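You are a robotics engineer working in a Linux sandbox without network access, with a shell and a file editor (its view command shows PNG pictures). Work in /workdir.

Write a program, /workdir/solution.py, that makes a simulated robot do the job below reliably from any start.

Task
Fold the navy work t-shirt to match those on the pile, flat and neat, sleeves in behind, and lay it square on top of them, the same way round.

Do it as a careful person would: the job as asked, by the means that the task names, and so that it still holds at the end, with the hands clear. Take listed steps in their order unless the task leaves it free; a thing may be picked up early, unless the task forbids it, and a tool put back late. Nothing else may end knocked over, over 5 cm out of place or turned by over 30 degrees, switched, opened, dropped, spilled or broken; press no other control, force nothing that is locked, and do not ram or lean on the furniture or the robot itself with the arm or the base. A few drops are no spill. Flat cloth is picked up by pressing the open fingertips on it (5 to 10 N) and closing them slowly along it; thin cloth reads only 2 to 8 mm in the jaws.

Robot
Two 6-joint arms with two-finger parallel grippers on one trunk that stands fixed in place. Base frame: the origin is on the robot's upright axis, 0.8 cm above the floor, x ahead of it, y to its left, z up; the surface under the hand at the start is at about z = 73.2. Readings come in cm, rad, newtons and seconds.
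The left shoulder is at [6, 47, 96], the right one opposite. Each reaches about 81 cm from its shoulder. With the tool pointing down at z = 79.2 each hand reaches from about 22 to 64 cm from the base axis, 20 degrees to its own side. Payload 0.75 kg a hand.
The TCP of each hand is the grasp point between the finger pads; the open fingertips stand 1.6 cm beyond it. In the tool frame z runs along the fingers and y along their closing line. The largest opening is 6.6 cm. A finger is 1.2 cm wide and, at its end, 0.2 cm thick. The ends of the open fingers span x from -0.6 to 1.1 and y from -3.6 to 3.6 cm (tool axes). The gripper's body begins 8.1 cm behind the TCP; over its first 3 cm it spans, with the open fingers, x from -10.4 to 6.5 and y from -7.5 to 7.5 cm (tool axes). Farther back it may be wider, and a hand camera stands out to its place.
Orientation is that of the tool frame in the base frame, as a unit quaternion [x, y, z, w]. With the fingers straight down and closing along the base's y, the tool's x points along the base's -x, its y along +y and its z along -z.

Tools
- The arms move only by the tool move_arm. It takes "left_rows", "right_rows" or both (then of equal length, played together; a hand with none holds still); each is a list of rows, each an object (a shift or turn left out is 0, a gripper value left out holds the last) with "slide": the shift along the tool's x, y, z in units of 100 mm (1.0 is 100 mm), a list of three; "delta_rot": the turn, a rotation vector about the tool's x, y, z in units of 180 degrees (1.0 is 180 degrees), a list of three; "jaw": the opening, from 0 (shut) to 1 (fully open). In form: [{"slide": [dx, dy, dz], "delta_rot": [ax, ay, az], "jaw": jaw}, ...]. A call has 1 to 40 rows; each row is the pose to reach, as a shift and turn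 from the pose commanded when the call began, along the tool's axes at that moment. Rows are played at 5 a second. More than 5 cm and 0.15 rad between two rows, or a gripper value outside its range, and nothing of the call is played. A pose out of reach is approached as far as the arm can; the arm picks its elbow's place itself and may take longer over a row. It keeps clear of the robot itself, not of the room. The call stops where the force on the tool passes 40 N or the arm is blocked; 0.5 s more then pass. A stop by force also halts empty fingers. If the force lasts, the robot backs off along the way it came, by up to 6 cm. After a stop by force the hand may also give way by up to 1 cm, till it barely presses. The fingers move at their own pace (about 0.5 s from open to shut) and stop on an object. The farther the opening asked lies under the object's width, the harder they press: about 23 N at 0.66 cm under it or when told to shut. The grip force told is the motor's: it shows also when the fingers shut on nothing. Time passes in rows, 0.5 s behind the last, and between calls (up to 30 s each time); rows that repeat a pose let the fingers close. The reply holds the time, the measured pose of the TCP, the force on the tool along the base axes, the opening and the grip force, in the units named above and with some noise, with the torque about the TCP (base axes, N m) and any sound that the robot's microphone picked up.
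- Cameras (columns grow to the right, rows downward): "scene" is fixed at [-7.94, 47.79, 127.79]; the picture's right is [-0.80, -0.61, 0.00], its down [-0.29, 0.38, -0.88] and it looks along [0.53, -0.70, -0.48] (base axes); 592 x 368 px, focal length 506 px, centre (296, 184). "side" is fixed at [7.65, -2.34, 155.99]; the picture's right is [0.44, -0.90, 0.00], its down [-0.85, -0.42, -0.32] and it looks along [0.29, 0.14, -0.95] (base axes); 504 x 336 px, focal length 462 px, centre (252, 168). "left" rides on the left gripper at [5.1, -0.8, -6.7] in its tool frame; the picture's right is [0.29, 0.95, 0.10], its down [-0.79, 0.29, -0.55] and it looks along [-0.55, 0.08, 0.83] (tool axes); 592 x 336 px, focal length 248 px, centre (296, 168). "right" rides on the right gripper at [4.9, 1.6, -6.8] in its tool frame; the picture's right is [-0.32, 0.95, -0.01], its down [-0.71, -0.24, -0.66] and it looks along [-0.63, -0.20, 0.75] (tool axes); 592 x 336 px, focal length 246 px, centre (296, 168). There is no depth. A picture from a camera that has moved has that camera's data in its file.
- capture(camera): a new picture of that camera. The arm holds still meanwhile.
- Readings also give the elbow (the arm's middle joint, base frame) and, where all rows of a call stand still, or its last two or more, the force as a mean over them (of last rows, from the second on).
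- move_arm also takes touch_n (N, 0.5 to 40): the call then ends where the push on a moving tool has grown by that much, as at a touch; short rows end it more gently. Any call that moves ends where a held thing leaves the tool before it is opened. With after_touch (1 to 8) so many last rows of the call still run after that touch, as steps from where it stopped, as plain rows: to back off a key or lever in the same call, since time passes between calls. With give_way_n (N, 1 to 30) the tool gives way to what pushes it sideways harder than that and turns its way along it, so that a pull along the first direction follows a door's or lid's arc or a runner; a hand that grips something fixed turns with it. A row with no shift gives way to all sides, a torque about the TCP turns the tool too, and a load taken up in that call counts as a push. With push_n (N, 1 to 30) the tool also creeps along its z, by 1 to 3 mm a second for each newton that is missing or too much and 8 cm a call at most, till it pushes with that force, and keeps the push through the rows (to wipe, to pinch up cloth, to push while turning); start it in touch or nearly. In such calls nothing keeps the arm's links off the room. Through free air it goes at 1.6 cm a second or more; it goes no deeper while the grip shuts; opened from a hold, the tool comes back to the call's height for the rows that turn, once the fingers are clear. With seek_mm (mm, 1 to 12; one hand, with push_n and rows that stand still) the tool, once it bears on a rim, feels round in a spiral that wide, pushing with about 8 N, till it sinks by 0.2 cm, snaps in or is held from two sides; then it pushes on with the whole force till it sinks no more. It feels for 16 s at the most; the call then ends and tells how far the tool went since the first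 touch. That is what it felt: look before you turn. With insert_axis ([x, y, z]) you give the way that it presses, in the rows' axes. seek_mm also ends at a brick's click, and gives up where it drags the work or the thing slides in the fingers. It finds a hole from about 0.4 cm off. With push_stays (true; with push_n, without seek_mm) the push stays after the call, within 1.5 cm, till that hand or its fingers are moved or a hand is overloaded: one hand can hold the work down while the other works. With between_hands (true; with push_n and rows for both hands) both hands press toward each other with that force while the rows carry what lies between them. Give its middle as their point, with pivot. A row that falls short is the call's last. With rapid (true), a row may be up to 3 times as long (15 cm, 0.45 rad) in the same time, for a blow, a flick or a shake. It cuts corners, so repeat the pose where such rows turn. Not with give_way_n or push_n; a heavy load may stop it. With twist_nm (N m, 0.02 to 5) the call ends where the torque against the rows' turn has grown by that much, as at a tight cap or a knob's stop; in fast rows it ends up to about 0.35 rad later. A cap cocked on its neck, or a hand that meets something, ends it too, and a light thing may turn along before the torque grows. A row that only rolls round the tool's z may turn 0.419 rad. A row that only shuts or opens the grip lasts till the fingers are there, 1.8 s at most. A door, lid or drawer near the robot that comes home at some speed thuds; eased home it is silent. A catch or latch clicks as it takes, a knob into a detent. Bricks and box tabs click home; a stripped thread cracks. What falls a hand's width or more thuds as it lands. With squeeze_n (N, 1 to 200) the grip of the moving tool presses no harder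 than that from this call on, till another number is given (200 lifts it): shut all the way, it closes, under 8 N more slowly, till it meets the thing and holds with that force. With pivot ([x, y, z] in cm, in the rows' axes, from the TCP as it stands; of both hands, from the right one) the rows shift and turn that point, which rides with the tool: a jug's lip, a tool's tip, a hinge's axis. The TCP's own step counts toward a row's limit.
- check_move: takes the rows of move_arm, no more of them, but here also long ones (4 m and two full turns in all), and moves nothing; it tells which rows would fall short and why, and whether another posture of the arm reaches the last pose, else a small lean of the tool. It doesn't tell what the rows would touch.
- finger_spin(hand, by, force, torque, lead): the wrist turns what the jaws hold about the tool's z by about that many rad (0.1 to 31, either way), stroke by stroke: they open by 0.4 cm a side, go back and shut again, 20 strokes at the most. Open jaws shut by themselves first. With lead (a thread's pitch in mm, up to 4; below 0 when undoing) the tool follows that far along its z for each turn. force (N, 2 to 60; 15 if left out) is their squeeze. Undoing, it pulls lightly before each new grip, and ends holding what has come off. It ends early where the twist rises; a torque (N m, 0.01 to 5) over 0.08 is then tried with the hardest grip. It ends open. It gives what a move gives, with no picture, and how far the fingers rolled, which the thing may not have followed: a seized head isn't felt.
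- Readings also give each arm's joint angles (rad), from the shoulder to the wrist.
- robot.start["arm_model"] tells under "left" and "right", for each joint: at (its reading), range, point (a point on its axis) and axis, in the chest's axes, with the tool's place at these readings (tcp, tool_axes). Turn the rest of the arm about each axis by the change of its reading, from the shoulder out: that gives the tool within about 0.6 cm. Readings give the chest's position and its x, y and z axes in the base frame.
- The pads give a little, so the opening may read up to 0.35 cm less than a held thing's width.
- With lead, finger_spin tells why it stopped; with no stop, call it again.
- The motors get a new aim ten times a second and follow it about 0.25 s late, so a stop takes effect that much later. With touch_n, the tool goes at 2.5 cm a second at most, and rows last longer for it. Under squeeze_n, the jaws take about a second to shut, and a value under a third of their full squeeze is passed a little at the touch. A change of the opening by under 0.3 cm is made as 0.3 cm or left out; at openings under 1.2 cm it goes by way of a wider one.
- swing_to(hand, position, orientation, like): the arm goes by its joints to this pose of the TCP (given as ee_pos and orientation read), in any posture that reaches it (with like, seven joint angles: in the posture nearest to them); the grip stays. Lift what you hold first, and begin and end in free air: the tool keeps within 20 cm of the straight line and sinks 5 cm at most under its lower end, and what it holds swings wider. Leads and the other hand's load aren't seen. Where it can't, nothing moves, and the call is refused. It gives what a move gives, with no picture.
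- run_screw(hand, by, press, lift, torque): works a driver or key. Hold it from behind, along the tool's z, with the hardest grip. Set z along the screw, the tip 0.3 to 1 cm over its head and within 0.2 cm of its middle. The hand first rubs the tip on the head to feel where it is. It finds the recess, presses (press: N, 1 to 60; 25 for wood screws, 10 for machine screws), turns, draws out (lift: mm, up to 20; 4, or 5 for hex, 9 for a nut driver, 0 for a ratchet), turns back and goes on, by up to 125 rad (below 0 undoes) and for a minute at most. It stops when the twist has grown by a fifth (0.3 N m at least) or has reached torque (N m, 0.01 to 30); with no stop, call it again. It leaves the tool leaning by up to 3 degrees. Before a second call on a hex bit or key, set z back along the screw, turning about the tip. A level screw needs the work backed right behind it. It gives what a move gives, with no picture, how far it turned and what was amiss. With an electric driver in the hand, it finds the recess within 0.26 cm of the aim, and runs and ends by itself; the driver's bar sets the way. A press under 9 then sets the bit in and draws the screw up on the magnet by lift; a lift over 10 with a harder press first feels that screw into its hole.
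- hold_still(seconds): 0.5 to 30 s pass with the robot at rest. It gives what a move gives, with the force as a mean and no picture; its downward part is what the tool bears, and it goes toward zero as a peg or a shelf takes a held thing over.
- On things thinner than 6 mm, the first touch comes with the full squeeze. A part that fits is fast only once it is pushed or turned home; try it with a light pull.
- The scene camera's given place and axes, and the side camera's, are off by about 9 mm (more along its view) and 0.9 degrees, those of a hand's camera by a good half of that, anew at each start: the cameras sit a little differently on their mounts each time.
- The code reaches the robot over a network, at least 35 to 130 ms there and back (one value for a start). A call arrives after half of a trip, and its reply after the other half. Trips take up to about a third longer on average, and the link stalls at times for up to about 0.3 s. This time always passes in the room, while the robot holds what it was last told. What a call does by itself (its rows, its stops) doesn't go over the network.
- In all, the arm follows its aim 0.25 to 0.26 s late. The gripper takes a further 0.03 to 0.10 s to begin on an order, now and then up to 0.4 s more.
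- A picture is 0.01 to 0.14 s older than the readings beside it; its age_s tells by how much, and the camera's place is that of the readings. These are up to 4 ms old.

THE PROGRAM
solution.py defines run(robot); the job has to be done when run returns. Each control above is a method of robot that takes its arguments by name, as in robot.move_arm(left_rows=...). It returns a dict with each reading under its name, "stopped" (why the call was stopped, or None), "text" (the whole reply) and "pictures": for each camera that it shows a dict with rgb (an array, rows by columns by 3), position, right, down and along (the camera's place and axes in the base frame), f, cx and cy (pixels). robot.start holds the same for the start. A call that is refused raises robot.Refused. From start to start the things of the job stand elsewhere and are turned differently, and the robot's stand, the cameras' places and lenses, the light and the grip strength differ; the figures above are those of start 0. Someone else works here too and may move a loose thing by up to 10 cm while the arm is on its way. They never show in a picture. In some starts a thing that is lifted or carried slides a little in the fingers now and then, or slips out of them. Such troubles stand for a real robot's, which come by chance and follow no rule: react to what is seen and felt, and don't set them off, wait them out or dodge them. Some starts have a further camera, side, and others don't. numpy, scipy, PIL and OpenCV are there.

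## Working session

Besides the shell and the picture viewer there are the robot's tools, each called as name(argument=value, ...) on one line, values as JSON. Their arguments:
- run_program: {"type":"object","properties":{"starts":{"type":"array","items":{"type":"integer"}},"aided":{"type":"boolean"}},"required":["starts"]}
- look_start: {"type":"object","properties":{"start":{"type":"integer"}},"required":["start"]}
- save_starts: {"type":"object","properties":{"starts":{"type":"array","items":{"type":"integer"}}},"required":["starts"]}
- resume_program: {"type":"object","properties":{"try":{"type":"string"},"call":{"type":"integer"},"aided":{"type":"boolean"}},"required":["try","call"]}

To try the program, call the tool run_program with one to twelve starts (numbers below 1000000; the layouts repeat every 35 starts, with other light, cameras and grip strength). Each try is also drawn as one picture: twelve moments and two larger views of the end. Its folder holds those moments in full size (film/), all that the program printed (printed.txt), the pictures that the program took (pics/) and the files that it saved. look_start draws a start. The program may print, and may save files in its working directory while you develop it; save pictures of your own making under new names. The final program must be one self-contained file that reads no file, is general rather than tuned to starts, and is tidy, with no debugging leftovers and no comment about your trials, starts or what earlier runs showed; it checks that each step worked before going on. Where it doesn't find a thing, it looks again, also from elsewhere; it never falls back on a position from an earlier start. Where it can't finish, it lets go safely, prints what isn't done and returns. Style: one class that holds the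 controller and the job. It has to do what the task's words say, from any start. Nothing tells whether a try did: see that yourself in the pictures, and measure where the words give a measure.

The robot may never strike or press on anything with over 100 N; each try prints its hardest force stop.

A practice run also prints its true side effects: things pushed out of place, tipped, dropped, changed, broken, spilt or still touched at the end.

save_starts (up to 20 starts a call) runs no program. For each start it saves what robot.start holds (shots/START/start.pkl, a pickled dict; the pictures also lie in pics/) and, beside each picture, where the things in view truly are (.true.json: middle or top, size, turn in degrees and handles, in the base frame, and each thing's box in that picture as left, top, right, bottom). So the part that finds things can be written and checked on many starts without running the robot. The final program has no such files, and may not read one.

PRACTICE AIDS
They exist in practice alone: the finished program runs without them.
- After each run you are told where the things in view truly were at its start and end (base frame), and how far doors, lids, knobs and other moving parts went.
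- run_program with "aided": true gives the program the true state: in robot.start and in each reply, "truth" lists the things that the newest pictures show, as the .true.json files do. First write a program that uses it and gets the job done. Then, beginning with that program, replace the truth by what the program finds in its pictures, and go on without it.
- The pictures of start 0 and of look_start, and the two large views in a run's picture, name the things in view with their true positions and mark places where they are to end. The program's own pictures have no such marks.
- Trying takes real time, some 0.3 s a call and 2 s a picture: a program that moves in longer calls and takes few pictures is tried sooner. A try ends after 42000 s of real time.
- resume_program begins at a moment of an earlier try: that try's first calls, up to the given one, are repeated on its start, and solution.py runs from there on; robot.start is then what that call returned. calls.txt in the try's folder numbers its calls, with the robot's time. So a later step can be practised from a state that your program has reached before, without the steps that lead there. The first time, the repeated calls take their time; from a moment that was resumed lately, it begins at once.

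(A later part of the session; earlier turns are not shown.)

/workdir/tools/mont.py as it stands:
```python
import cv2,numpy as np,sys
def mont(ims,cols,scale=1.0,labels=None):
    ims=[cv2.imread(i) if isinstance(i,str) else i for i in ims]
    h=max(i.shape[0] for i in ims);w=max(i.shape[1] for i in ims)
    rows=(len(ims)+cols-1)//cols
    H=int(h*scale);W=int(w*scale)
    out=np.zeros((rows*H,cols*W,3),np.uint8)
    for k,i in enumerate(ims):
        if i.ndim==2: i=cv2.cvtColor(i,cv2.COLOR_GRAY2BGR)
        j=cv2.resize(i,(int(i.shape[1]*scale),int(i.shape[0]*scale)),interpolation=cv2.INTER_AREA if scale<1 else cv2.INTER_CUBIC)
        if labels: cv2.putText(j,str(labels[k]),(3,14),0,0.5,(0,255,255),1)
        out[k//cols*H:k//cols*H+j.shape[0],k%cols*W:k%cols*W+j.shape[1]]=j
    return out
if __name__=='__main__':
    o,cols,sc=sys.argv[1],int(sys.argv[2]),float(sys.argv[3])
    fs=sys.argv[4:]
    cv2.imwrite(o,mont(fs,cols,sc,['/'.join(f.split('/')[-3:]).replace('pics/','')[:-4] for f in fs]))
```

```bash
cd /workdir; ls runs/019_start5 runs/019_start5/pics; cat runs/019_start5/log.txt | cut -c1-230
```

```text
runs/019_start5:
c01_survey.png
c02_survey.png
c03_survey.png
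c04_spread.png
c05_sides.png
c06_strip.png
c07_fetch.png
c08_fetch.png
c09_stack.png
calls.txt
film
film.png
log.txt
pics
printed.txt
solution.py
v

runs/019_start5/pics:
000_left.json
000_left.png
000_right.json
000_right.png
000_scene.json
000_scene.png
000_side.json
000_side.png
002_left.json
002_left.png
004_right.json
004_right.png
005_scene.json
005_scene.png
006_side.json
006_side.png
008_left.json
008_left.png
010_left.json
010_left.png
012_left.json
012_left.png
015_left.json
015_left.png
017_left.json
017_left.png
019_left.json
019_left.png
021_right.json
021_right.png
024_right.json
024_right.png
026_right.json
026_right.png
028_right.json
028_right.png
030_right.json
030_right.png
033_right.json
033_right.png
049_left.json
049_left.png
050_right.json
050_right.png
058_side.json
058_side.png
064_left.json
064_left.png
065_right.json
065_right.png
066_side.json
066_side.png
074_side.json
074_side.png
081_left.json
081_left.png
082_right.json
082_right.png
083_side.json
083_side.png
085_right.json
085_right.png
095_right.json
095_right.png
097_left.json
097_left.png
098_right.json
098_right.png
099_side.json
099_side.png
100_side.json
100_side.png
101_left.json
101_left.png
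102_right.json
102_right.png
VAR {'mid': 18}
=== survey t=0.0 real=0 #0
[ 1 t=1.4 #1] | l [30.3 44.8 39. ] e=[ 0.3 -0.2 -0.4] ln=0 F=[ 2 -1 2] w=6.61
[ 2 t=3.3 #3] | r [ 30.3 -44.8 39.1] e=[ 0.3 0.2 -0.3] ln=0 F=[2 1 3] w=6.61
[ 5 t=4.8 #7] | l [35. 35.1 41.8] e=[-0. 0.1 -0.6] ln=0 F=[-2 1 -3] w=6.61
[ 6 t=6.1 #9] | l [42.1 30.3 39.7] e=[ 0.1 0.3 -0.7] ln=0 F=[-4 1 -3] w=6.61
[ 7 t=7.3 #11] | l [41.7 20. 29.6] e=[-0.3 0. -0.8] ln=15 F=[-4 4 -2] w=6.61
[ 9 t=9.4 #13] | l [34.1 12.2 29.6] e=[ 0.1 0.2 -0.8] ln=15 F=[-3 4 -2] w=6.61
[ 10 t=10.7 #15] | l [39.2 8.1 18.6] e=[-0.3 0.1 -0.9] ln=20 F=[-6 5 -1] w=6.61
[ 12 t=12.3 #17] | l [41.9 39.8 33.3] e=[ 0.4 -0.2 -1.1] ln=15 F=[ 5 -1 2] w=6.61
[ 13 t=13.6 #19] | r [ 35. -35.2 41.7] e=[-0. -0.2 -0.7] ln=0 F=[-4 -1 -4] w=6.61
[ 14 t=15.0 #21] | r [ 42. -30.3 39.6] e=[ 0. -0.3 -0.8] ln=0 F=[-5 -2 -5] w=6.61
[ 16 t=16.2 #23] | r [ 41.7 -20. 29.7] e=[-0.3 0. -0.7] ln=15 F=[-4 -3 -2] w=6.61
[ 17 t=18.3 #25] | r [ 34.3 -12.2 29.5] e=[ 0.3 -0.2 -0.9] ln=15 F=[0 0 0] w=6.61
[ 19 t=19.6 #27] | r [39.2 -8.2 18.6] e=[-0.3 -0.2 -0.9] ln=20 F=[-6 -6 -2] w=6.61
[ 20 t=21.1 #29] | r [ 41.9 -39.8 33.4] e=[ 0.4 0.2 -1. ] ln=15 F=[4 1 2] w=6.61
calibrated 1567 inliers 0.87 z [73.03 73.44 76.03]
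pile (array([ 55.79, -35.88]), np.float64(-8.130119323730469)) [35.92 28.  ] 17.95847893997135
[ 34 t=26.5 #31] | r [ 47.5 -35.1 15.5] e=[-0.3 -0.3 -0.1] ln=0 F=[0 0 1] w=1.33
[ 34 t=27.7 #32] | r [ 47.8 -34.9 6.4] e=[-0.1 -0.2 -0.2] ln=0 F=[1 0 1] w=1.33
[ 35 t=28.9 #33] | r [ 47.8 -34.9 4.6] e=[-0.2 -0.2 -0.1] ln=0 F=[1 0 1] w=1.33
[ 36 t=29.6 #34] | r [ 47.8 -34.8 4.1] e=[-0.1 -0.2 -0.1] ln=0 F=[0 1 4] w=1.33
[ 37 t=30.4 #35] | r [ 47.8 -34.8 3.9] e=[-0.1 -0.2 0.1] ln=0 F=[ 0 0 10] w=1.33
[ 39 t=31.8 #36] | r [ 47.1 -35.1 12.2] e=[-0.8 -0.3 -1.8] ln=0 F=[ 1 -1 -1] w=1.33
[ 40 t=33.2 #37] | r [ 36. -22.1 10.5] e=[-0. -0.1 -1.1] ln=0 F=[ 3 2 -1] w=1.33
[ 41 t=34.4 #38] | r [ 36. -22. 2.6] e=[0. 0. 0.] ln=0 F=[1 0 1] w=1.33
[ 42 t=35.5 #39] | r [ 35.9 -22.1 0.5] e=[-0.1 -0.1 -0.3] ln=0 F=[1 0 2] w=1.33
[ 42 t=36.3 #40] | r [ 35.9 -22.1 0.4] e=[-0.1 -0. 0.1] ln=0 F=[-3 -2 13] w=1.29
[ 43 t=37.7 #41] | r [ 35.5 -22.5 12.7] e=[-0.5 -0.5 -1.3] ln=0 F=[ 0 0 -3] w=1.33
table 73.23739281729617 height 3.4872190846623283 edge [-0.06 24.2 ] heap [48.05 14.09]
truth {'centre': [47.8, 12.5, 75.1], 'corners': [[58.3, 36.2, 73.6], [36.1, 30.1, 73.8], [39.3, -7.2, 74.3], [57.0, -1.9, 74.6]], 'top_z': 80.2, 'own_corners': [[32.1, 0.7, 73.6], [36.1, 30.1, 73.8], [59.4, 33.8, 73.8], [46.3, -6.
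=== spread t=37.7 real=43 #41
[ 44 t=39.8 #42] | l [37. 30. 31.1] e=[ 0.3 0.1 -0.9] ln=15 F=[ 4 -2 1] w=6.61 | r [ 33.1 -10. 31. ] e=[ 0.1 -0.3 -1. ] ln=10 F=[-4 -5 -3] w=6.61
corners {'left': array([36.06, 29.62]), 'right': array([32.25,  0.72])}
truth {'centre': [47.8, 12.5, 75.1], 'corners': [[58.3, 36.2, 73.6], [36.1, 30.1, 73.8], [39.3, -7.2, 74.3], [57.0, -1.9, 74.6]], 'top_z': 80.2, 'own_corners': [[32.1, 0.7, 73.6], [36.1, 30.1, 73.8], [59.4, 33.8, 73.8], [46.3, -6.
[ 47 t=42.5 #45] | l [37. 29.4 10.9] e=[-0. 0.2 -0.1] ln=0 F=[1 0 2] w=3.99 | r [33.1 0.2 10. ] e=[-0.1 -0.7 -1. ] ln=0 F=[-3 -5 0] w=3.99
[ 55 t=43.7 #46] | l [36.7 29.5 1.9] e=[-0.3 0.3 -0.1] ln=0 F=[ 1 -1 1] w=3.99 | r [33.3 0.6 1.5] e=[ 0. -0.3 -0.5] ln=0 F=[1 1 1] w=3.99
[ 81 t=44.9 #47] | l [36.8 29.3 0.2] e=[-0.4 0.3 0.1] ln=0 F=[-4 2 12] w=3.99 | r [33.4 0.8 0.1] e=[ 0.1 -0.2 -0. ] ln=0 F=[-4 -6 9] w=3.95
[ 116 t=46.3 #48] | l [37. 29.1 0.3] e=[-0.2 0. 0.1] ln=0 F=[-3 1 11] w=0.23 | r [33.4 1. 0.1] e=[ 0.2 -0.1 -0.1] ln=0 F=[-2 -3 8] w=0.23
[ 275 t=52.3 #49] | l [19.2 12.7 71.2] e=[ 0.5 -0.6 -0.8] ln=70 F=[ 2 -3 5] w=0.19 | r [ 28.5 -30.5 71.4] e=[ 0.5 -0.2 -0.6] ln=66 F=[ 0 -1 -3] w=0.23
[ 494 t=60.3 #51] | l [61.1 21.7 0.4] e=[-0.8 -0.3 -0.8] ln=6 F=[-8 2 5] w=0.19 | r [ 70.1 -20.3 4.8] e=[-0.8 0.3 -1.1] ln=32 F=[2 0 2] w=0.23
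[ 590 t=63.3 #52] | l [62.1 22.9 8.4] e=[-0.7 -0.1 -2.8] ln=10 F=[ 5 -2 -1] w=3.0 | r [ 71.1 -21.5 12.2] e=[-0.8 0.1 -3.7] ln=36 F=[ 3 1 -1] w=3.0
=== sides t=63.3 real=590 #52
[ 610 t=66.3 #53] | l [45.2 22.9 30.1] e=[ 0.1 0.2 -1.9] ln=10 F=[ 0 0 -2] w=6.57 | r [30.7 -8.7 31.1] e=[ 0.1 -0.1 -0.9] ln=10 F=[-4 -6 -3] w=6.61
truth {'centre': [51.7, -3.7, 75.0], 'corners': [[73.3, -18.7, 75.2], [62.4, 23.1, 74.8], [33.2, 18.6, 74.9], [46.8, -31.6, 77.5]], 'top_z': 80.6, 'own_corners': [[71.5, -19.0, 77.1], [62.4, 23.1, 74.8], [34.8, 20.2, 73.8], [50.6,
fold line [28.68 -3.27] [ 32.64 -17.25] 1.4796132368213 [61.87 22.96] [31.9   4.54] [61.54 13.31]
[ 613 t=68.8 #57] | l [61.1 13.4 9.8] e=[-0.5 0. -1.2] ln=18 F=[-4 3 0] w=3.57 | r [31.7 3.8 9.9] e=[-0.2 -0.7 -1.1] ln=0 F=[-3 -7 0] w=3.61
[ 620 t=70.1 #58] | l [61.2 13.5 1.5] e=[-0.4 0.2 -0.9] ln=23 F=[0 0 2] w=3.57 | r [31.6 4.3 1.5] e=[-0.3 -0.2 -0.5] ln=0 F=[0 1 1] w=3.61
[ 653 t=71.3 #59] | l [61.6 13.3 0.6] e=[-0.2 0.1 0. ] ln=23 F=[-6 4 9] w=3.57 | r [31.7 4.5 0.1] e=[-0.5 -0.2 -0. ] ln=0 F=[-3 -8 8] w=3.57
[ 811 t=76.9 #60] | l [61.8 13.2 0.6] e=[-0. -0. 0.1] ln=23 F=[ 3 -2 10] w=0.34 | r [31.7 4.6 0.1] e=[-0.4 -0.1 -0. ] ln=0 F=[-3 -5 7] w=0.46
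[ 922 t=82.5 #61] | l [33.1 49.3 56.6] e=[ 0.6 -0.2 -0.4] ln=24 F=[ 4 -1 4] w=0.3 | r [ 32.7 -12.3 55.5] e=[ 0.2 0.7 -1.5] ln=40 F=[2 4 4] w=0.42
[ 975 t=86.1 #63] | l [63.8 49.4 28.2] e=[-0.4 -0.1 -1.5] ln=16 F=[-8 -1 -4] w=0.3 | r [ 63.7 -12.5 27.9] e=[-0.5 0.5 -1.8] ln=38 F=[-7 -4 -3] w=0.42
[ 1035 t=89.7 #64] | l [32.5 49.2 1.1] e=[-0. -0.3 -0.1] ln=0 F=[ 1 -2 3] w=0.3 | r [ 32.5 -13.5 0.8] e=[ 0. -0.5 -0.4] ln=0 F=[2 3 0] w=0.42
[ 1070 t=91.5 #65] | l [31.8 50.9 10.3] e=[-0.7 0. -0.9] ln=0 F=[ 0 0 -3] w=3.0 | r [ 31.7 -14.8 9.6] e=[-0.8 -0.4 -1.6] ln=0 F=[ 1 -1 -2] w=3.0
=== strip t=91.5 real=1070 #65
[ 1072 t=95.4 #66] | l [42.4 22.4 31.4] e=[ 0.1 -0. -0.6] ln=15 F=[-5 4 -3] w=6.61 | r [ 37. -13. 31.] e=[-0.1 0. -1. ] ln=10 F=[-5 -6 -2] w=6.61
truth {'centre': [44.6, 15.3, 74.1], 'corners': [[55.1, 51.9, 73.6], [32.1, 51.1, 74.0], [32.2, -14.4, 74.9], [57.6, -14.7, 74.2]], 'top_z': 76.2, 'own_corners': [[49.6, 51.1, 73.6], [37.4, 49.9, 73.6], [49.1, -4.1, 74.2], [34.8, 
strip [46.64  2.09] [array([32.19, 21.57]), array([57.56, 21.53])] angle -0.1 width 25.4 taper 0.8 off 1.8
=== fetch t=95.4 real=1074 #69
[ 1075 t=97.7 #70] | r [ 41.3 -38.5 34.8] e=[ 0.1 0.1 -1.2] ln=10 F=[5 1 2] w=6.61
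pile [ 55.79 -35.88] -7.1 fit 0.68
truth {'centre': [44.6, 15.3, 74.1], 'corners': [[55.1, 51.9, 73.6], [32.1, 51.1, 74.0], [32.2, -14.4, 74.9], [57.6, -14.7, 74.2]], 'top_z': 76.2, 'own_corners': [[49.6, 51.1, 73.6], [37.4, 49.9, 73.6], [49.1, -4.1, 74.2], [34.8, 
slide [ 62.   -29.61] [ 51.37 -15.49] 21.617374417880672
[ 1078 t=100.2 #72] | r [ 61.4 -30.1 13.5] e=[-0.6 -0.5 -1. ] ln=4 F=[-7 -2 -1] w=1.33
[ 1078 t=101.4 #73] | r [ 61.9 -29.9 5.1] e=[-0.1 -0.3 -0.4] ln=0 F=[1 1 2] w=1.33
[ 1080 t=102.6 #74] | r [ 62. -29.8 3.4] e=[-0.1 -0.4 -0.3] ln=0 F=[-2 -1 7] w=1.33
[ 1081 t=103.4 #75] | r [ 62. -29.8 3.3] e=[-0.1 -0.4 -0.1] ln=0 F=[ 2 1 12] w=1.33
[ 1112 t=105.6 #76] | r [ 52.3 -16.4 3.4] e=[ 1.5 -1.7 0. ] ln=0 F=[ 7 0 10] w=1.29
[ 1140 t=106.9 #77] | r [ 50.6 -15.9 10.9] e=[-0.8 -0.4 -2.6] ln=0 F=[ 0 0 -2] w=1.33
[ 1142 t=109.1 #78] | r [ 39.3 -30.1 34.3] e=[ 0.1 0.4 -1.7] ln=15 F=[ 0 1 -2] w=6.61
pile [ 47.55 -23.35] 8.5 fit 0.60
truth {'centre': [44.2, 15.8, 74.2], 'corners': [[55.1, 51.9, 73.6], [32.1, 51.1, 74.0], [30.7, -12.2, 74.9], [52.4, -8.5, 75.0]], 'top_z': 77.9, 'own_corners': [[49.6, 51.1, 73.6], [37.4, 49.9, 73.6], [48.3, -3.3, 74.4], [34.6, -
=== stack t=109.1 real=1143 #79
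[ 1144 t=111.0 #80] | l [42.4 22.4 31.4] e=[ 0.1 -0. -0.6] ln=15 F=[-5 3 -3] w=6.61 | r [ 36.9 -13.2 31. ] e=[-0.2 -0.1 -1. ] ln=10 F=[-5 -6 -4] w=6.61
truth {'centre': [44.2, 15.8, 74.2], 'corners': [[55.1, 51.9, 73.6], [32.1, 51.1, 74.0], [30.7, -12.2, 74.9], [52.4, -8.5, 75.0]], 'top_z': 77.9, 'own_corners': [[49.6, 51.1, 73.6], [37.4, 49.9, 73.6], [48.3, -3.3, 74.4], [34.6, -
strip [46.19  2.78] [array([32.15, 22.33]), array([57.6 , 22.16])] angle -0.4 width 25.4 taper 0.5 off 1.4
skew 60.0
TROUBLE the right hand cannot reach [34. 22.]
```

```bash
cd /workdir; python3 tools/mont.py view/a.png 2 1 runs/019_start5/c04_spread.png runs/019_start5/c05_sides.png runs/019_start5/c06_strip.png runs/019_start5/c07_fetch.png runs/019_start5/c08_fetch.png runs/019_start5/c09_stack.png; grep -h -E "^(strip|pile|slide|skew|TROUBLE|VAR)" runs/019_start{5,9,3,0,26,10,7,8,28}/log.txt | cut -c1-170
```

```text
VAR {'mid': 18}
pile (array([ 55.79, -35.88]), np.float64(-8.130119323730469)) [35.92 28.  ] 17.95847893997135
strip [46.64  2.09] [array([32.19, 21.57]), array([57.56, 21.53])] angle -0.1 width 25.4 taper 0.8 off 1.8
pile [ 55.79 -35.88] -7.1 fit 0.68
slide [ 62.   -29.61] [ 51.37 -15.49] 21.617374417880672
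pile [ 47.55 -23.35] 8.5 fit 0.60
strip [46.19  2.78] [array([32.15, 22.33]), array([57.6 , 22.16])] angle -0.4 width 25.4 taper 0.5 off 1.4
skew 60.0
TROUBLE the right hand cannot reach [34. 22.]
VAR {'mid': 18}
pile (array([ 51.94, -33.17]), np.float64(7.594635963439941)) [35.2  27.67] 17.127440729773035
strip [43.4   1.52] [array([31.21, 20.76]), array([58.88, 19.42])] angle -2.8 width 27.7 taper 1.7 off -0.7
pile [ 51.79 -33.47] 6.6 fit 0.53
slide [ 56.55 -28.74] [ 52.34 -18.17] 21.94336475721265
pile [ 48.85 -24.65] 20.1 fit 0.50
strip [43.48  1.36] [array([31.15, 20.59]), array([58.85, 19.27])] angle -2.7 width 27.7 taper 1.7 off -0.6
skew 60.0
TROUBLE the right hand cannot reach [33. 21.]
VAR {'mid': 17}
pile (array([ 48.12, -38.13]), np.float64(6.0090012550354)) [36.49 27.95] 18.07146373010644
strip [46.17  1.18] [array([31.8 , 20.61]), array([58.33, 20.88])] angle 0.6 width 26.5 taper -0.4 off 0.9
pile [ 48.27 -37.98] 5.3 fit 0.49
slide [ 50.99 -47.56] [ 54.36 -32.39] 21.789430828754977
pile [ 48.85 -24.65] 23.9 fit 0.52
strip [45.68  1.78] [array([31.8 , 21.23]), array([58.35, 21.46])] angle 0.5 width 26.5 taper -0.5 off 0.4
skew 60.0
TROUBLE the right hand cannot reach [34. 21.]
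VAR {'mid': 17}
pile (array([ 46.86, -39.61]), np.float64(-0.8813934326171875)) [34.44 26.87] 17.22246733078783
strip [44.32  1.25] [array([31.38, 20.12]), array([57.2 , 19.84])] angle -0.6 width 25.8 taper -1.4 off 0.2
pile [ 47.01 -40.11] -0.9 fit 0.65
slide [ 52.2  -38.85] [ 53.29 -20.82] 21.278525178245925
pile [ 49.  -23.5] 1.2 fit 0.49
strip [44.32  2.66] [array([31.39, 21.53]), array([57.32, 21.24])] angle -0.6 width 25.9 taper -1.6 off 0.2
skew 60.0
TROUBLE the right hand cannot reach [33. 22.]
VAR {}
pile (array([ 41.7, -41.8]), np.float64(0.0)) [36.6  27.94] 18.00033861017552
strip [45.17  0.91] [array([31.06, 20.66]), array([57.67, 20.2 ])] angle -1.0 width 26.6 taper -0.0 off 1.1
pile [ 42.05 -41.65] -1.0 fit 0.65
slide [ 41.88 -51.43] [ 52.66 -33.07] 23.570724041421823
pile [ 52.7 -23.7] 1.5 fit 0.58
strip [44.94  2.04] [array([31.05, 21.74]), array([57.67, 21.35])] angle -0.8 width 26.6 taper -0.5 off 0.9
skew 60.0
TROUBLE the right hand cannot reach [33. 22.]
VAR {}
pile (array([ 52.43, -44.6 ]), np.float64(-3.1363754272460938)) [35.98 27.63] 17.99546533488799
strip [45.13  0.93] [array([31.11, 20.41]), array([58.56, 20.43])] angle 0.0 width 27.5 taper 0.7 off 0.3
pile [ 52.93 -44.6 ] -5.6 fit 0.66
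slide [ 57.62 -52.01] [ 56.59 -28.38] 21.80391505829837
pile [ 51.55 -22.25] -1.1 fit 0.58
strip [44.94  2.53] [array([31.08, 22.02]), array([58.59, 22.02])] angle 0.0 width 27.5 taper 0.5 off 0.1
skew 60.0
TROUBLE the right hand cannot reach [33. 22.]
VAR {'mid': 13}
pile (array([ 43.85, -49.83]), np.float64(2.290618896484375)) [35.77 27.67] 17.251710001143184
strip [47.09 -3.8 ] [array([33.45, 14.89]), array([59.68, 15.01])] angle 0.3 width 26.2 taper 1.4 off 0.4
pile [ 43.85 -50.78] 2.0 fit 0.60
slide [ 47.38 -49.28] [ 51.8  -21.38] 22.82501784919478
pile [ 48.7 -23.7] 6.0 fit 0.62
strip [48.07 -0.12] [array([33.18, 18.33]), array([59.56, 18.87])] angle 1.2 width 26.4 taper 1.8 off 1.3
skew 51.0
TROUBLE a move ended early (left hand out of reach, approached as far as the arm can)
VAR {'mid': 14}
pile (array([ 50.67, -47.59]), np.float64(9.782427787780762)) [36.22 27.72] 17.94893740326357
strip [45.9  -2.91] [array([31.86, 16.13]), array([57.19, 16.88])] angle 1.7 width 25.3 taper -1.1 off 0.8
pile [ 51.02 -47.29] 8.1 fit 0.59
slide [ 53.63 -39.92] [ 49.76 -16.22] 22.589521027311
pile [ 48.5  -24.15] 16.2 fit 0.59
strip [45.79 -1.11] [array([31.78, 17.94]), array([57.17, 18.67])] angle 1.6 width 25.4 taper -1.5 off 0.8
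skew 45.0
TROUBLE a move ended early (left hand out of reach, approached as far as the arm can)
VAR {'mid': 12}
pile (array([ 52.24, -52.68]), np.float64(20.0220890045166)) [35.95 27.99] 17.59236190813497
strip [46.08 -4.44] [array([32.03, 14.6 ]), array([58.08, 14.7 ])] angle 0.2 width 26.0 taper 0.3 off 1.0
pile [ 52.09 -52.18] 19.0 fit 0.34
slide [ 52.55 -53.51] [ 49.52 -25.3 ] 21.661011545070625
pile [ 49.  -24.5] 17.5 fit 0.59
strip [46.31 -1.21] [array([32.09, 17.83]), array([58.19, 17.93])] angle 0.2 width 26.1 taper -1.2 off 1.1
skew 45.0
TROUBLE a move ended early (left hand out of reach, approached as far as the arm can)
```

View /workdir/view/a.png

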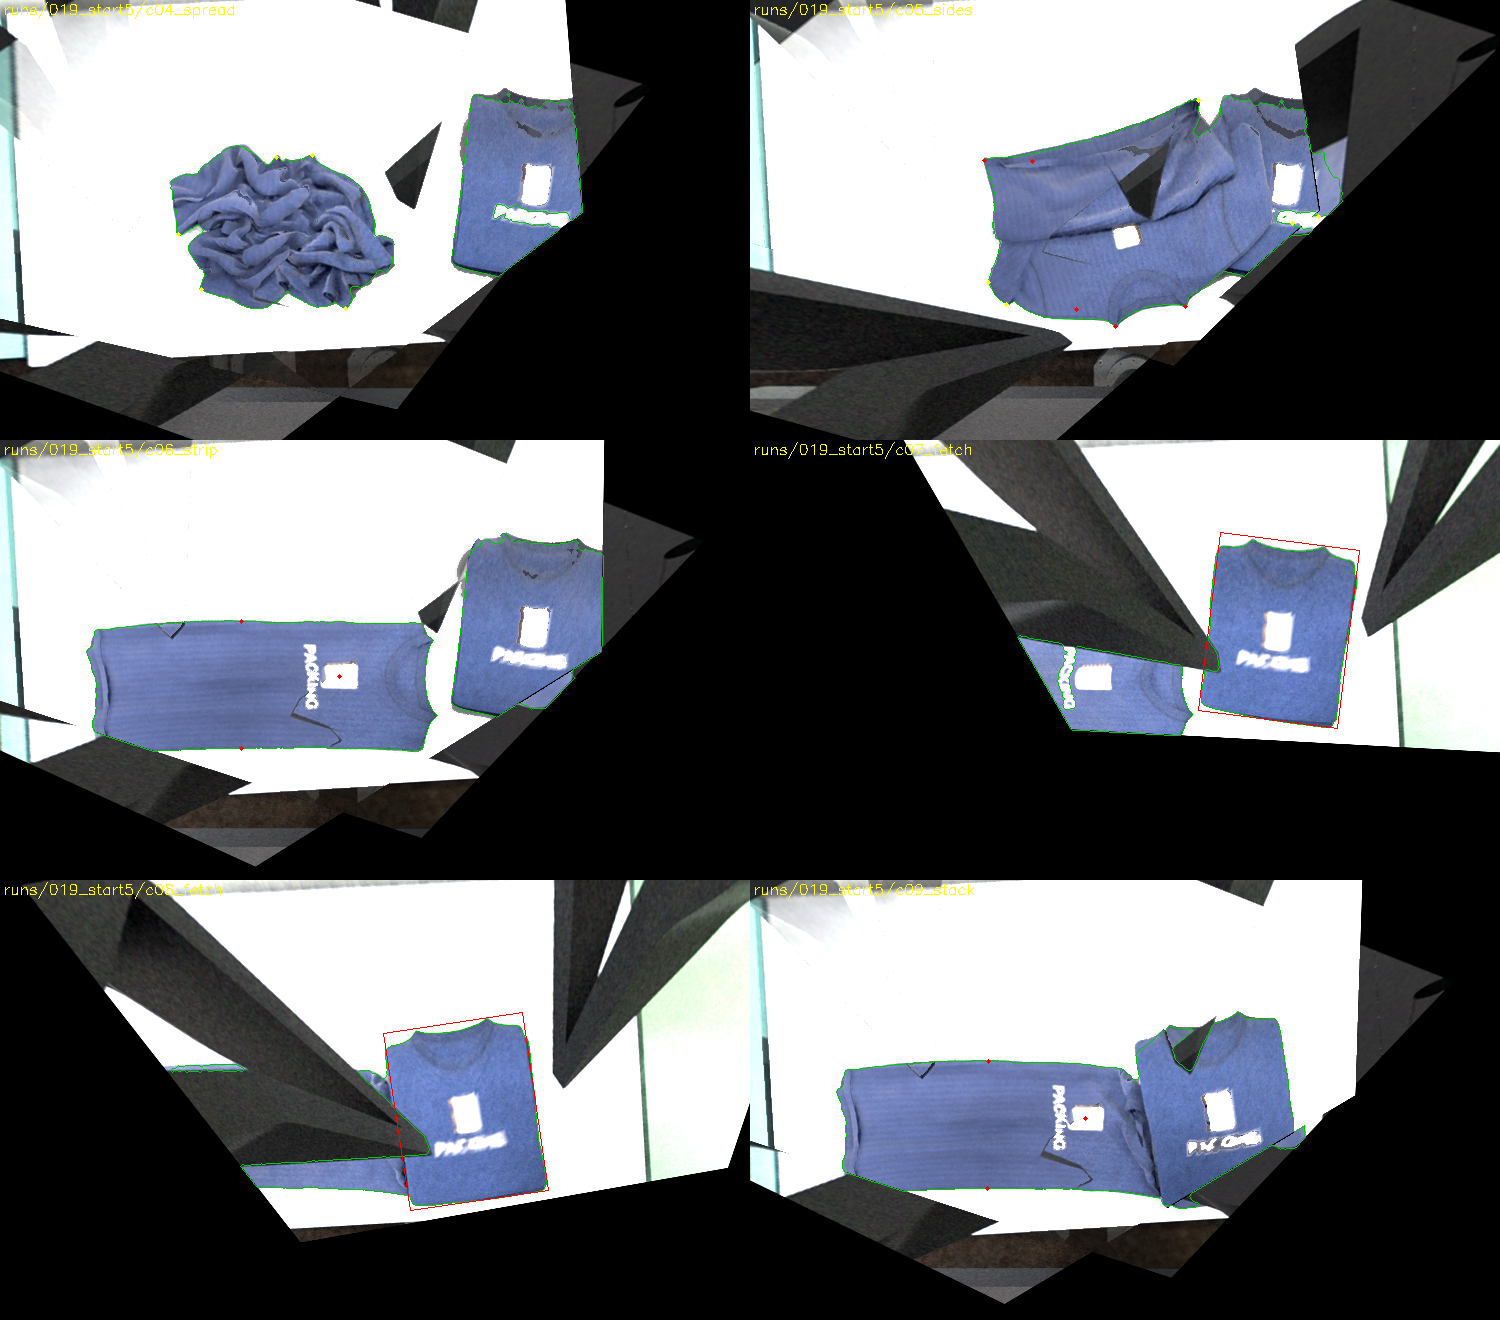

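```bash
cd /workdir; for s in 7 8 28; do sed -n '/^skew/,$p' runs/019_start$s/log.txt | grep -v ^truth | cut -c1-200; ls runs/019_start$s/pics/*.png | tail -3; done; python3 tools/mont.py view/a.png 3 1 $(for s in 7 8 28; do ls runs/019_start$s/pics/*.png | tail -2;  ls runs/019_start$s/film/*.png | tail -1; done); ls runs/019_start7/film
```

```text
skew 51.0
[ 1043 t=115.4 #86] | l [57.3 18.8 9.9] e=[-0.7 -0. -1.1] ln=4 F=[-7 3 0] w=3.66 | r [34.6 17.7 9.3] e=[-0.5 -0.7 -1.7] ln=38 F=[-2 -8 0] w=3.59
[ 1051 t=116.7 #87] | l [57.3 18.8 0.9] e=[-0.6 -0. -1.1] ln=0 F=[-5 2 2] w=3.66 | r [34.9 17.9 1.8] e=[-0.2 -0.5 -1. ] ln=45 F=[1 0 2] w=3.59
[ 1081 t=117.9 #88] | l [58. 18.6 -0. ] e=[-0.4 -0.2 -0.2] ln=0 F=[-6 4 8] w=3.66 | r [35. 18.4 0.7] e=[-0.2 -0.3 -0.3] ln=45 F=[-3 -6 8] w=3.63
[ 1224 t=123.4 #89] | l [58.2 18.5 -0. ] e=[-0.2 -0.4 -0.2] ln=0 F=[-1 -1 8] w=0.26 | r [35.4 18.5 0.7] e=[ 0.2 -0.3 -0.2] ln=45 F=[ 1 -1 5] w=0.48
  !! strain left [ 67.35  -2.52 116.64] 0.7193350709928339
  !! strain left [ 67.77  -5.93 116.44] 3.0947268752480213
  !! strain left [ 68.19  -9.34 116.24] 5.544913178108629
[ 1322 t=130.1 #90] | l [67.6 -1.1 40.6] e=[-0.6 8.2 -1.8] ln=104 F=[-8 2 -2] w=0.22 | r [ 60.9 -22.5 41.2] e=[-9.9 11.2 -1.2] ln=54 F=[-7 -4 -4] w=0.41
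TROUBLE a move ended early (left hand out of reach, approached as far as the arm can)
runs/019_start7/pics/110_side.png
runs/019_start7/pics/111_left.png
runs/019_start7/pics/112_right.png
skew 45.0
[ 940 t=110.3 #83] | l [55. 18.8 10.1] e=[-0.6 0.1 -0.9] ln=0 F=[-8 4 0] w=3.59 | r [33.6 17.3 9.3] e=[-0.1 -0.7 -1.7] ln=34 F=[-4 -8 1] w=3.59
[ 944 t=111.5 #84] | l [55.2 18.6 1.7] e=[-0.4 -0. -0.3] ln=0 F=[2 0 2] w=3.59 | r [33.5 17.7 1.9] e=[-0.2 -0.3 -0.8] ln=43 F=[1 1 1] w=3.59
[ 969 t=112.7 #85] | l [55.4 18.6 0.1] e=[-0.5 -0.1 -0. ] ln=0 F=[-7 4 9] w=3.59 | r [33.7 18.1 0.9] e=[-0.1 -0.1 -0. ] ln=43 F=[-1 -7 9] w=3.61
[ 1113 t=118.2 #86] | l [55.7 18.7 0.1] e=[-0.2 0. -0. ] ln=0 F=[-4 2 8] w=0.34 | r [34.2 18. 0.9] e=[ 0.4 -0.2 -0. ] ln=43 F=[ 0 -7 9] w=0.32
  !! strain left [ 65.49  -6.98 116.74] 2.1857576237490264
[ 1248 t=126.0 #87] | l [65. -3.1 41. ] e=[-0.4 3.9 -2. ] ln=104 F=[-5 0 0] w=0.21 | r [ 67.2 -24.5 41.5] e=[-4.8 5. -1.6] ln=60 F=[-8 -1 -5] w=0.32
TROUBLE a move ended early (left hand out of reach, approached as far as the arm can)
runs/019_start8/pics/107_side.png
runs/019_start8/pics/108_left.png
runs/019_start8/pics/109_right.png
skew 45.0
[ 1031 t=115.4 #86] | l [55.9 18. 9.9] e=[-0.7 0.1 -1.1] ln=2 F=[-7 4 0] w=3.66 | r [33.9 17.1 9.4] e=[-0.1 -0.7 -1.6] ln=34 F=[-4 -8 1] w=3.59
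[ 1036 t=116.8 #87] | l [56.1 17.9 1.3] e=[-0.4 0. -0.7] ln=0 F=[1 0 1] w=3.66 | r [34. 17.2 1.4] e=[ 0. -0.7 -1.4] ln=43 F=[ 0 -2 2] w=3.59
[ 1062 t=117.9 #88] | l [56.5 17.7 0.3] e=[-0.4 -0.2 0.2] ln=0 F=[-7 4 11] w=3.66 | r [34.4 18. 0.8] e=[ 0.4 -0.3 -0.1] ln=43 F=[-1 -7 9] w=3.63
[ 1206 t=123.5 #89] | l [56.7 17.6 0.3] e=[-0.2 -0.4 0.2] ln=0 F=[-5 2 9] w=0.3 | r [34.5 18.1 0.9] e=[ 0.5 -0.3 -0. ] ln=43 F=[-1 -5 10] w=0.7
  !! strain left [ 65.37  -6.65 116.63] 1.8573429719550631
[ 1333 t=131.8 #90] | l [65.3 -6.6 40.3] e=[-0. 0.1 -2.4] ln=104 F=[ 0 -2 1] w=0.22 | r [ 72.5 -28.4 40.8] e=[-0.1 1.4 -1.8] ln=60 F=[1 4 1] w=0.33
TROUBLE a move ended early (left hand out of reach, approached as far as the arm can)
runs/019_start28/pics/111_side.png
runs/019_start28/pics/112_left.png
runs/019_start28/pics/113_right.png
00_0s.png
01_9s.png
02_21s.png
03_32s.png
04_44s.png
05_62s.png
06_69s.png
07_84s.png
08_97s.png
09_109s.png
10_123s.png
11_130s.png
```

View /workdir/view/a.png

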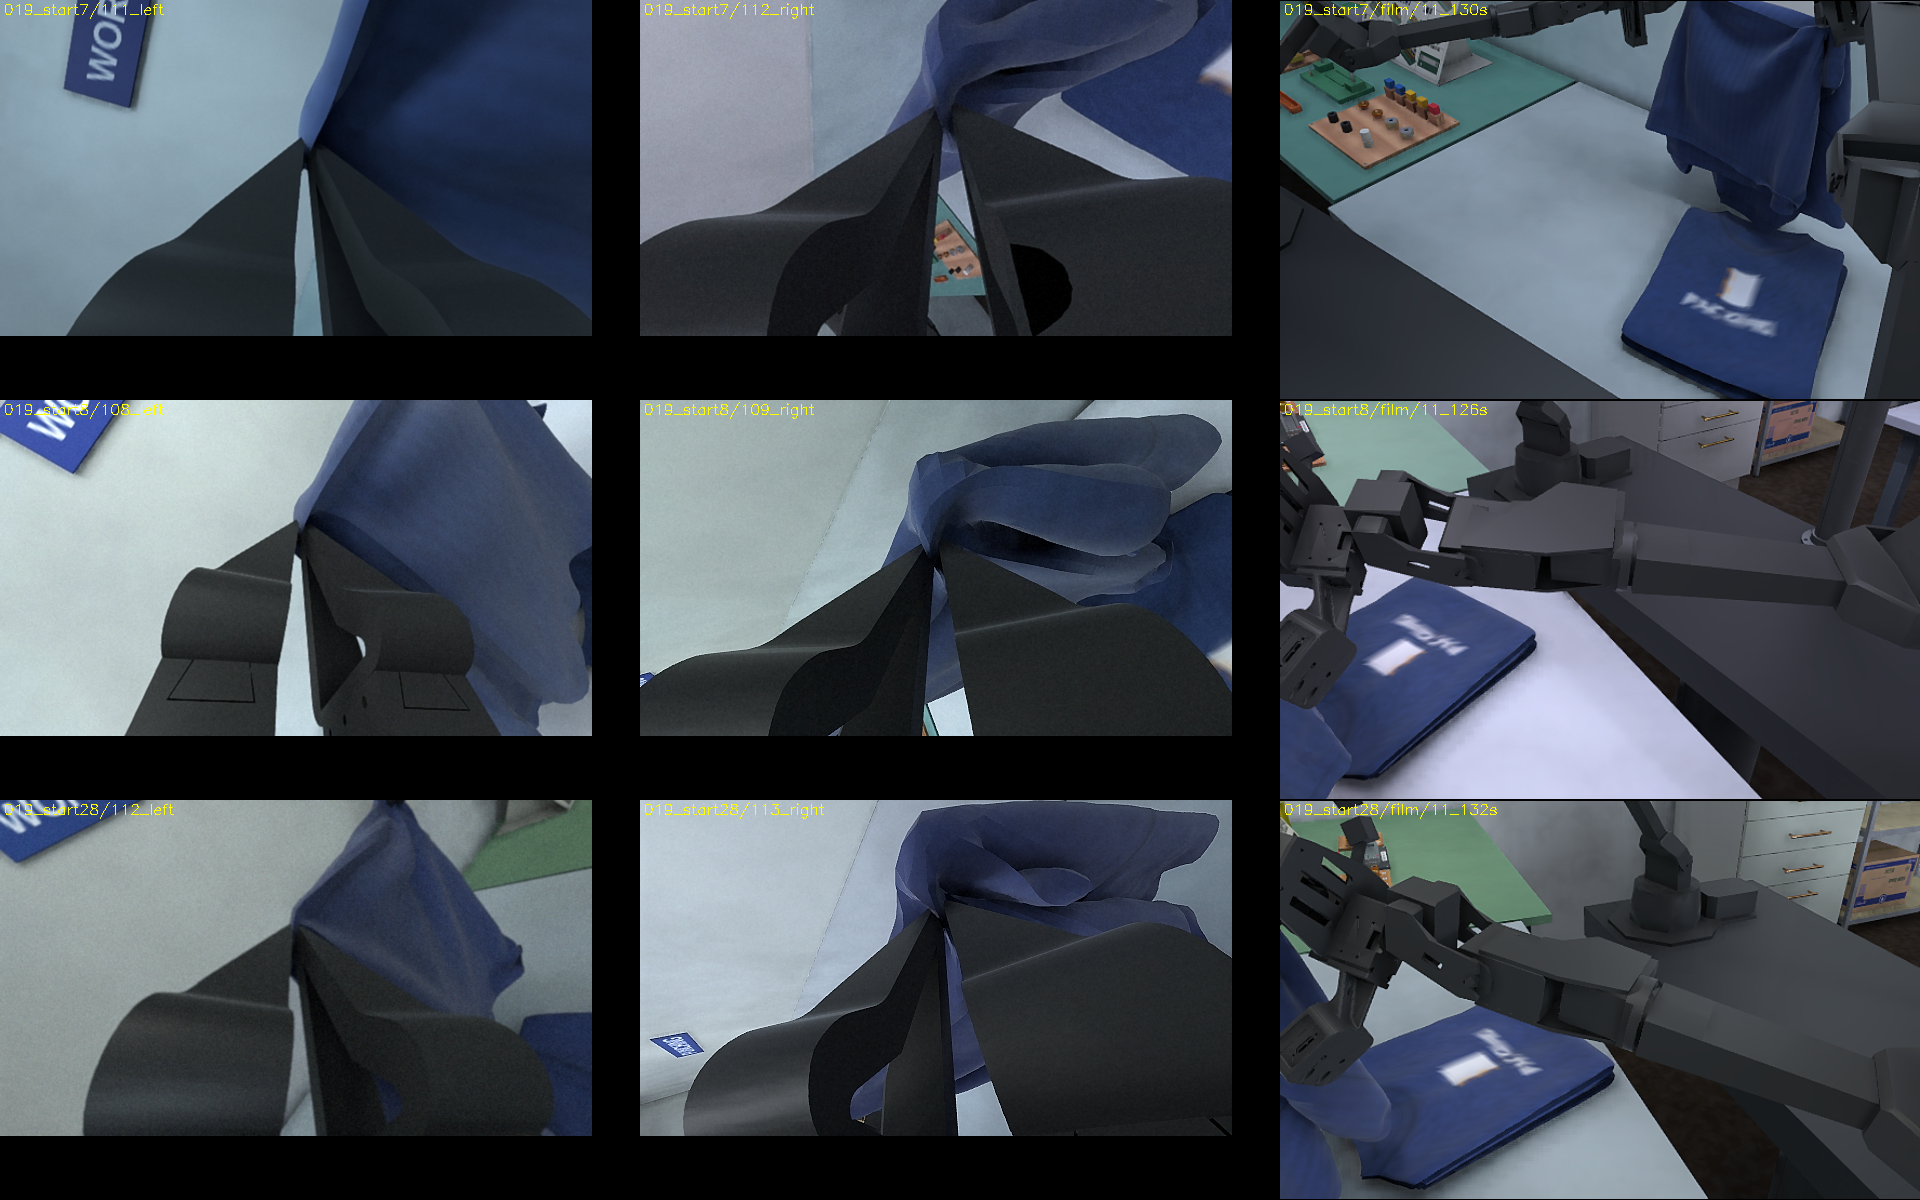

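```bash
cd /workdir; ls -d runs/015*; ls runs/015_start5/pics/*.png | tail -12; python3 tools/mont.py view/a.png 3 1 runs/019_start7/pics/110_side.png runs/019_start8/pics/107_side.png runs/019_start28/pics/111_side.png $(for d in runs/015*; do ls $d/pics/*side.png | tail -3; done)
```

```text
runs/015_start10ls: cannot access 'runs/015_start5/pics/*.png': No such file or directory
```

View /workdir/view/a.png

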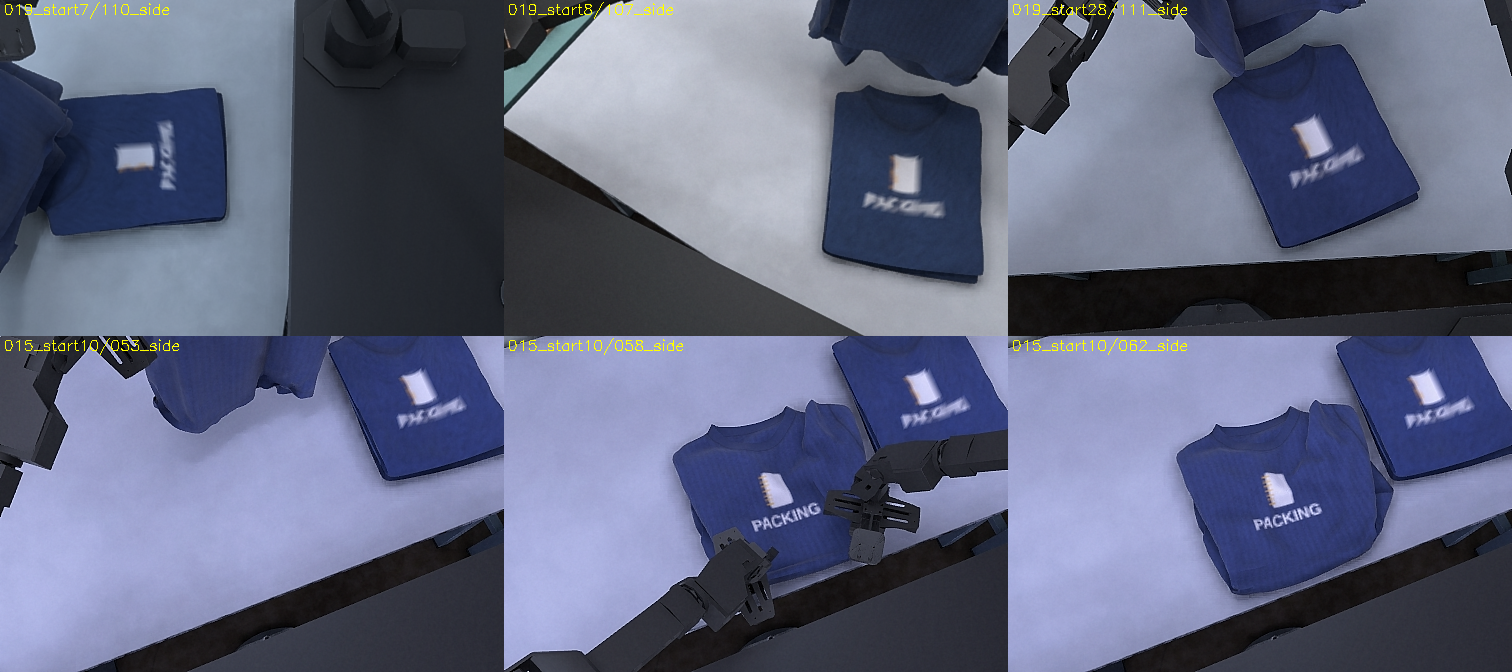

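```bash
cd /workdir; for s in 1 2 30; do sed -n '/^table/,$p' runs/019_start$s/log.txt | cut -c1-330 | sed "s/'centre.*top_z//"; done; python3 tools/mont.py view/a.png 2 1 runs/019_start1/c05_sides.png runs/019_start2/c04_spread.png runs/019_start2/c05_sides.png runs/019_start30/c04_spread.png
```

```text
table 73.27895591242597 height 3.645851548365002 edge [ 0.08 27.28] heap [47.26  6.1 ]
truth {': 80.3, 'own_corners': [[31.0, -6.8, 73.7], [34.7, 22.6, 74.0], [57.9, 26.7, 74.0], [45.4, -13.8, 76.0]], 'lies_open': 0.32, 'neck': [60.3, 6.3, 74.4]} pile [60.5, -38.4, 76.5] 8.0
=== spread t=38.7 real=42 #42
[ 43 t=40.8 #43] | l [36. 22.6 31.2] e=[-0.2 0.1 -0.8] ln=15 F=[-4 4 -2] w=6.61 | r [ 34.9 -13.3 31.3] e=[-0.1 -0.3 -0.7] ln=10 F=[-4 -5 -3] w=6.58
corners {'left': array([35.63, 21.86]), 'right': array([31.68, -6.93])}
truth {': 80.3, 'own_corners': [[31.0, -6.8, 73.7], [34.7, 22.6, 74.0], [57.9, 26.7, 74.0], [45.4, -13.8, 76.0]], 'lies_open': 0.32, 'neck': [60.3, 6.3, 74.4]} pile [60.5, -38.4, 76.5] 8.0
[ 46 t=43.5 #46] | l [36.5 21.8 10.7] e=[-0.1 0.3 -0.3] ln=0 F=[ 1 -1 1] w=4.0 | r [32.7 -7.4 11. ] e=[ 0. -0.6 -0. ] ln=0 F=[1 0 2] w=3.98
[ 53 t=44.6 #47] | l [36.4 21.6 1.8] e=[-0.1 0.2 -0.2] ln=0 F=[ 1 -1 2] w=4.0 | r [32.8 -7.4 1.7] e=[ 0.1 -0.6 -0.3] ln=0 F=[0 1 1] w=3.98
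[ 80 t=45.8 #48] | l [36.5 21.6 0.3] e=[-0.2 0.3 0.1] ln=0 F=[-4 4 14] w=3.98 | r [32.7 -7. -0. ] e=[ 0. -0.6 -0.2] ln=0 F=[-2 -5 8] w=3.95
[ 105 t=46.8 #49] | l [36.5 21.2 0.3] e=[-0.2 -0.1 0.1] ln=0 F=[-3 1 14] w=0.22 | r [32.7 -6.8 -0.1] e=[ 0. -0.5 -0.2] ln=0 F=[ 0 -4 7] w=0.31
[ 250 t=52.6 #50] | l [22.3 12.3 70.8] e=[ 0.5 -1. -1.2] ln=70 F=[ 1 -1 1] w=0.2 | r [ 31.4 -29.6 70.9] e=[ 0.3 0.6 -1.1] ln=66 F=[ 0 2 -3] w=0.31
[ 456 t=60.6 #52] | l [64.3 21.3 0.5] e=[-0.6 -0.7 -0.7] ln=14 F=[-5 3 4] w=0.2 | r [ 73. -20.4 4.3] e=[-1. 0.1 -1.9] ln=40 F=[-8 -3 2] w=0.31
[ 506 t=62.4 #53] | l [65.4 22.4 8.4] e=[-0.5 -0.5 -2.8] ln=18 F=[ 9 -4 -1] w=3.0 | r [ 74.7 -21.4 13.1] e=[-0.3 0.2 -3. ] ln=46 F=[10 5 -1] w=3.0
=== sides t=62.4 real=506 #53
[ 516 t=65.4 #54] | l [46.1 24. 30.3] e=[ 0.3 0.2 -1.7] ln=10 F=[-2 1 -2] w=6.58 | r [32.5 -9.5 31.3] e=[-0.2 -0. -0.7] ln=10 F=[-4 -6 -4] w=6.61
truth {': 79.4, 'own_corners': [[73.9, -20.3, 77.0], [62.4, 22.4, 75.2], [41.8, 22.6, 74.2], [48.8, -25.4, 77.3]], 'lies_open': 0.47, 'neck': [35.1, -7.3, 73.7]} pile [60.5, -38.4, 76.5] 8.0
fold line [32.23 -1.19] [ 35.52 -15.17] 1.3771110696558333 [64.81 21.56] [35.89  6.13] [64.45 11.95]
[ 519 t=68.0 #58] | l [64.3 12.3 10.2] e=[-0.1 0.4 -0.8] ln=26 F=[ 0 -1 2] w=3.58 | r [35.8 5.6 9.9] e=[-0.1 -0.5 -1.1] ln=8 F=[-3 -6 0] w=3.61
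[ 523 t=69.5 #59] | l [64.1 12.4 3.8] e=[-0.3 0.4 1.1] ln=43 F=[0 0 1] w=3.58 | r [36. 5.7 1.5] e=[ 0.1 -0.5 -0.6] ln=7 F=[1 1 1] w=3.61
TROUBLE a move ended early (left hand out of reach, approached as far as the arm can)
table 74.94848423952912 height 3.3695833015424057 edge [-0.01 18.18] heap [33.29  7.7 ]
truth {': 81.4, 'own_corners': [[17.5, -6.7, 74.8], [19.6, 22.9, 75.0], [42.6, 28.2, 75.0], [32.2, -13.0, 77.0]], 'lies_open': 0.32, 'neck': [46.0, 7.9, 75.4]} pile [44.6, -46.4, 77.5] 2.0
=== spread t=38.7 real=43 #42
[ 44 t=41.3 #43] | l [27.2 24.8 31.2] e=[ 0.2 0. -0.8] ln=15 F=[ 2 -2 1] w=6.59 | r [ 27. -12.5 31.2] e=[-0. -0.2 -0.8] ln=10 F=[-3 -5 -3] w=6.55
corners {'left': array([20.5 , 23.02]), 'right': array([ 32.47, -15.31])}
truth {': 81.4, 'own_corners': [[17.5, -6.7, 74.8], [19.6, 22.9, 75.0], [42.6, 28.2, 75.0], [32.2, -13.0, 77.0]], 'lies_open': 0.32, 'neck': [46.0, 7.9, 75.4]} pile [44.6, -46.4, 77.5] 2.0
[ 47 t=44.1 #46] | l [21.7 23.3 10.9] e=[ 0.1 0.3 -0.1] ln=0 F=[1 0 1] w=4.0 | r [ 33.2 -14.8 10.8] e=[-0.2 -0. -0.2] ln=0 F=[0 0 2] w=3.95
[ 56 t=45.9 #47] | l [21. 23.4 2.1] e=[-0.5 0.4 -0.1] ln=29 F=[-1 0 0] w=4.0 | r [ 33.2 -14.8 1.7] e=[-0.2 -0.1 -0.3] ln=0 F=[0 0 1] w=3.95
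[ 80 t=47.1 #48] | l [21.4 23.2 0.2] e=[-0.5 0.5 -0.2] ln=29 F=[-2 1 2] w=4.0 | r [ 33.2 -14.7 0.2] e=[-0.3 -0.1 0.1] ln=0 F=[-2 -2 9] w=3.93
[ 99 t=47.9 #49] | l [21.4 23. 0.1] e=[-0.5 0.3 0.1] ln=29 F=[-3 3 14] w=3.96
[ 126 t=48.9 #50] | l [21.6 22.8 0. ] e=[-0.3 0. 0.1] ln=29 F=[-2 0 11] w=0.2 | r [ 33.3 -14.6 0.2] e=[-0.2 0. 0. ] ln=0 F=[-2 -2 10] w=0.22
[ 273 t=55.1 #51] | l [18.9 12.5 70.7] e=[ 0.4 -0.8 -1.3] ln=74 F=[ 2 0 -3] w=0.2 | r [ 28.1 -30. 71.5] e=[ 0.4 0.3 -0.5] ln=70 F=[1 2 3] w=0.21
[ 475 t=63.1 #53] | l [61. 21.7 0.9] e=[-0.6 -0.3 -0.3] ln=6 F=[-8 3 8] w=0.2 | r [ 70.2 -20.5 4.9] e=[-0.5 0. -1. ] ln=32 F=[0 0 1] w=0.21
[ 534 t=65.0 #54] | l [62. 23. 8.4] e=[-0.6 0. -2.8] ln=10 F=[ 7 -3 -1] w=3.0 | r [ 71. -21.5 12.3] e=[-0.7 0. -3.6] ln=36 F=[ 0 1 -2] w=3.01
=== sides t=65.0 real=534 #54
[ 538 t=67.9 #55] | l [45.3 22.7 29.9] e=[ 0.2 0.1 -2.1] ln=5 F=[ 1 0 -1] w=6.59 | r [ 28.9 -11.1 30.4] e=[ 0.1 0. -1.6] ln=5 F=[ 0 1 -3] w=6.59
truth {': 82.1, 'own_corners': [[45.9, 8.3, 75.1], [59.9, 22.1, 76.1], [42.0, 11.6, 74.7], [69.3, -18.8, 74.7]], 'lies_open': 0.27, 'neck': [62.8, -19.6, 74.8]} pile [44.6, -46.4, 77.5] 2.0
TROUBLE collar and hem are not both in sight
table 73.6856510812565 height 3.797761017940701 edge [ 0.07 23.79] heap [ 45.51 -40.12]
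truth {': 80.5, 'own_corners': [[33.7, -12.7, 73.8], [30.8, 16.9, 74.1], [52.6, 25.9, 74.1], [49.2, -16.4, 76.1]], 'lies_open': 0.32, 'neck': [59.4, 6.5, 74.5]} pile [46.8, -39.6, 76.6] -12.0
=== spread t=39.5 real=40 #42
[ 42 t=42.3 #43] | l [27.1 5.1 31.1] e=[ 0.1 0.3 -0.9] ln=5 F=[-2 5 -2] w=6.61 | r [ 33.6 -53.2 31.4] e=[-0.2 0.1 -0.6] ln=15 F=[-4 1 -2] w=6.58
TROUBLE the corners of the hem are not in sight
```

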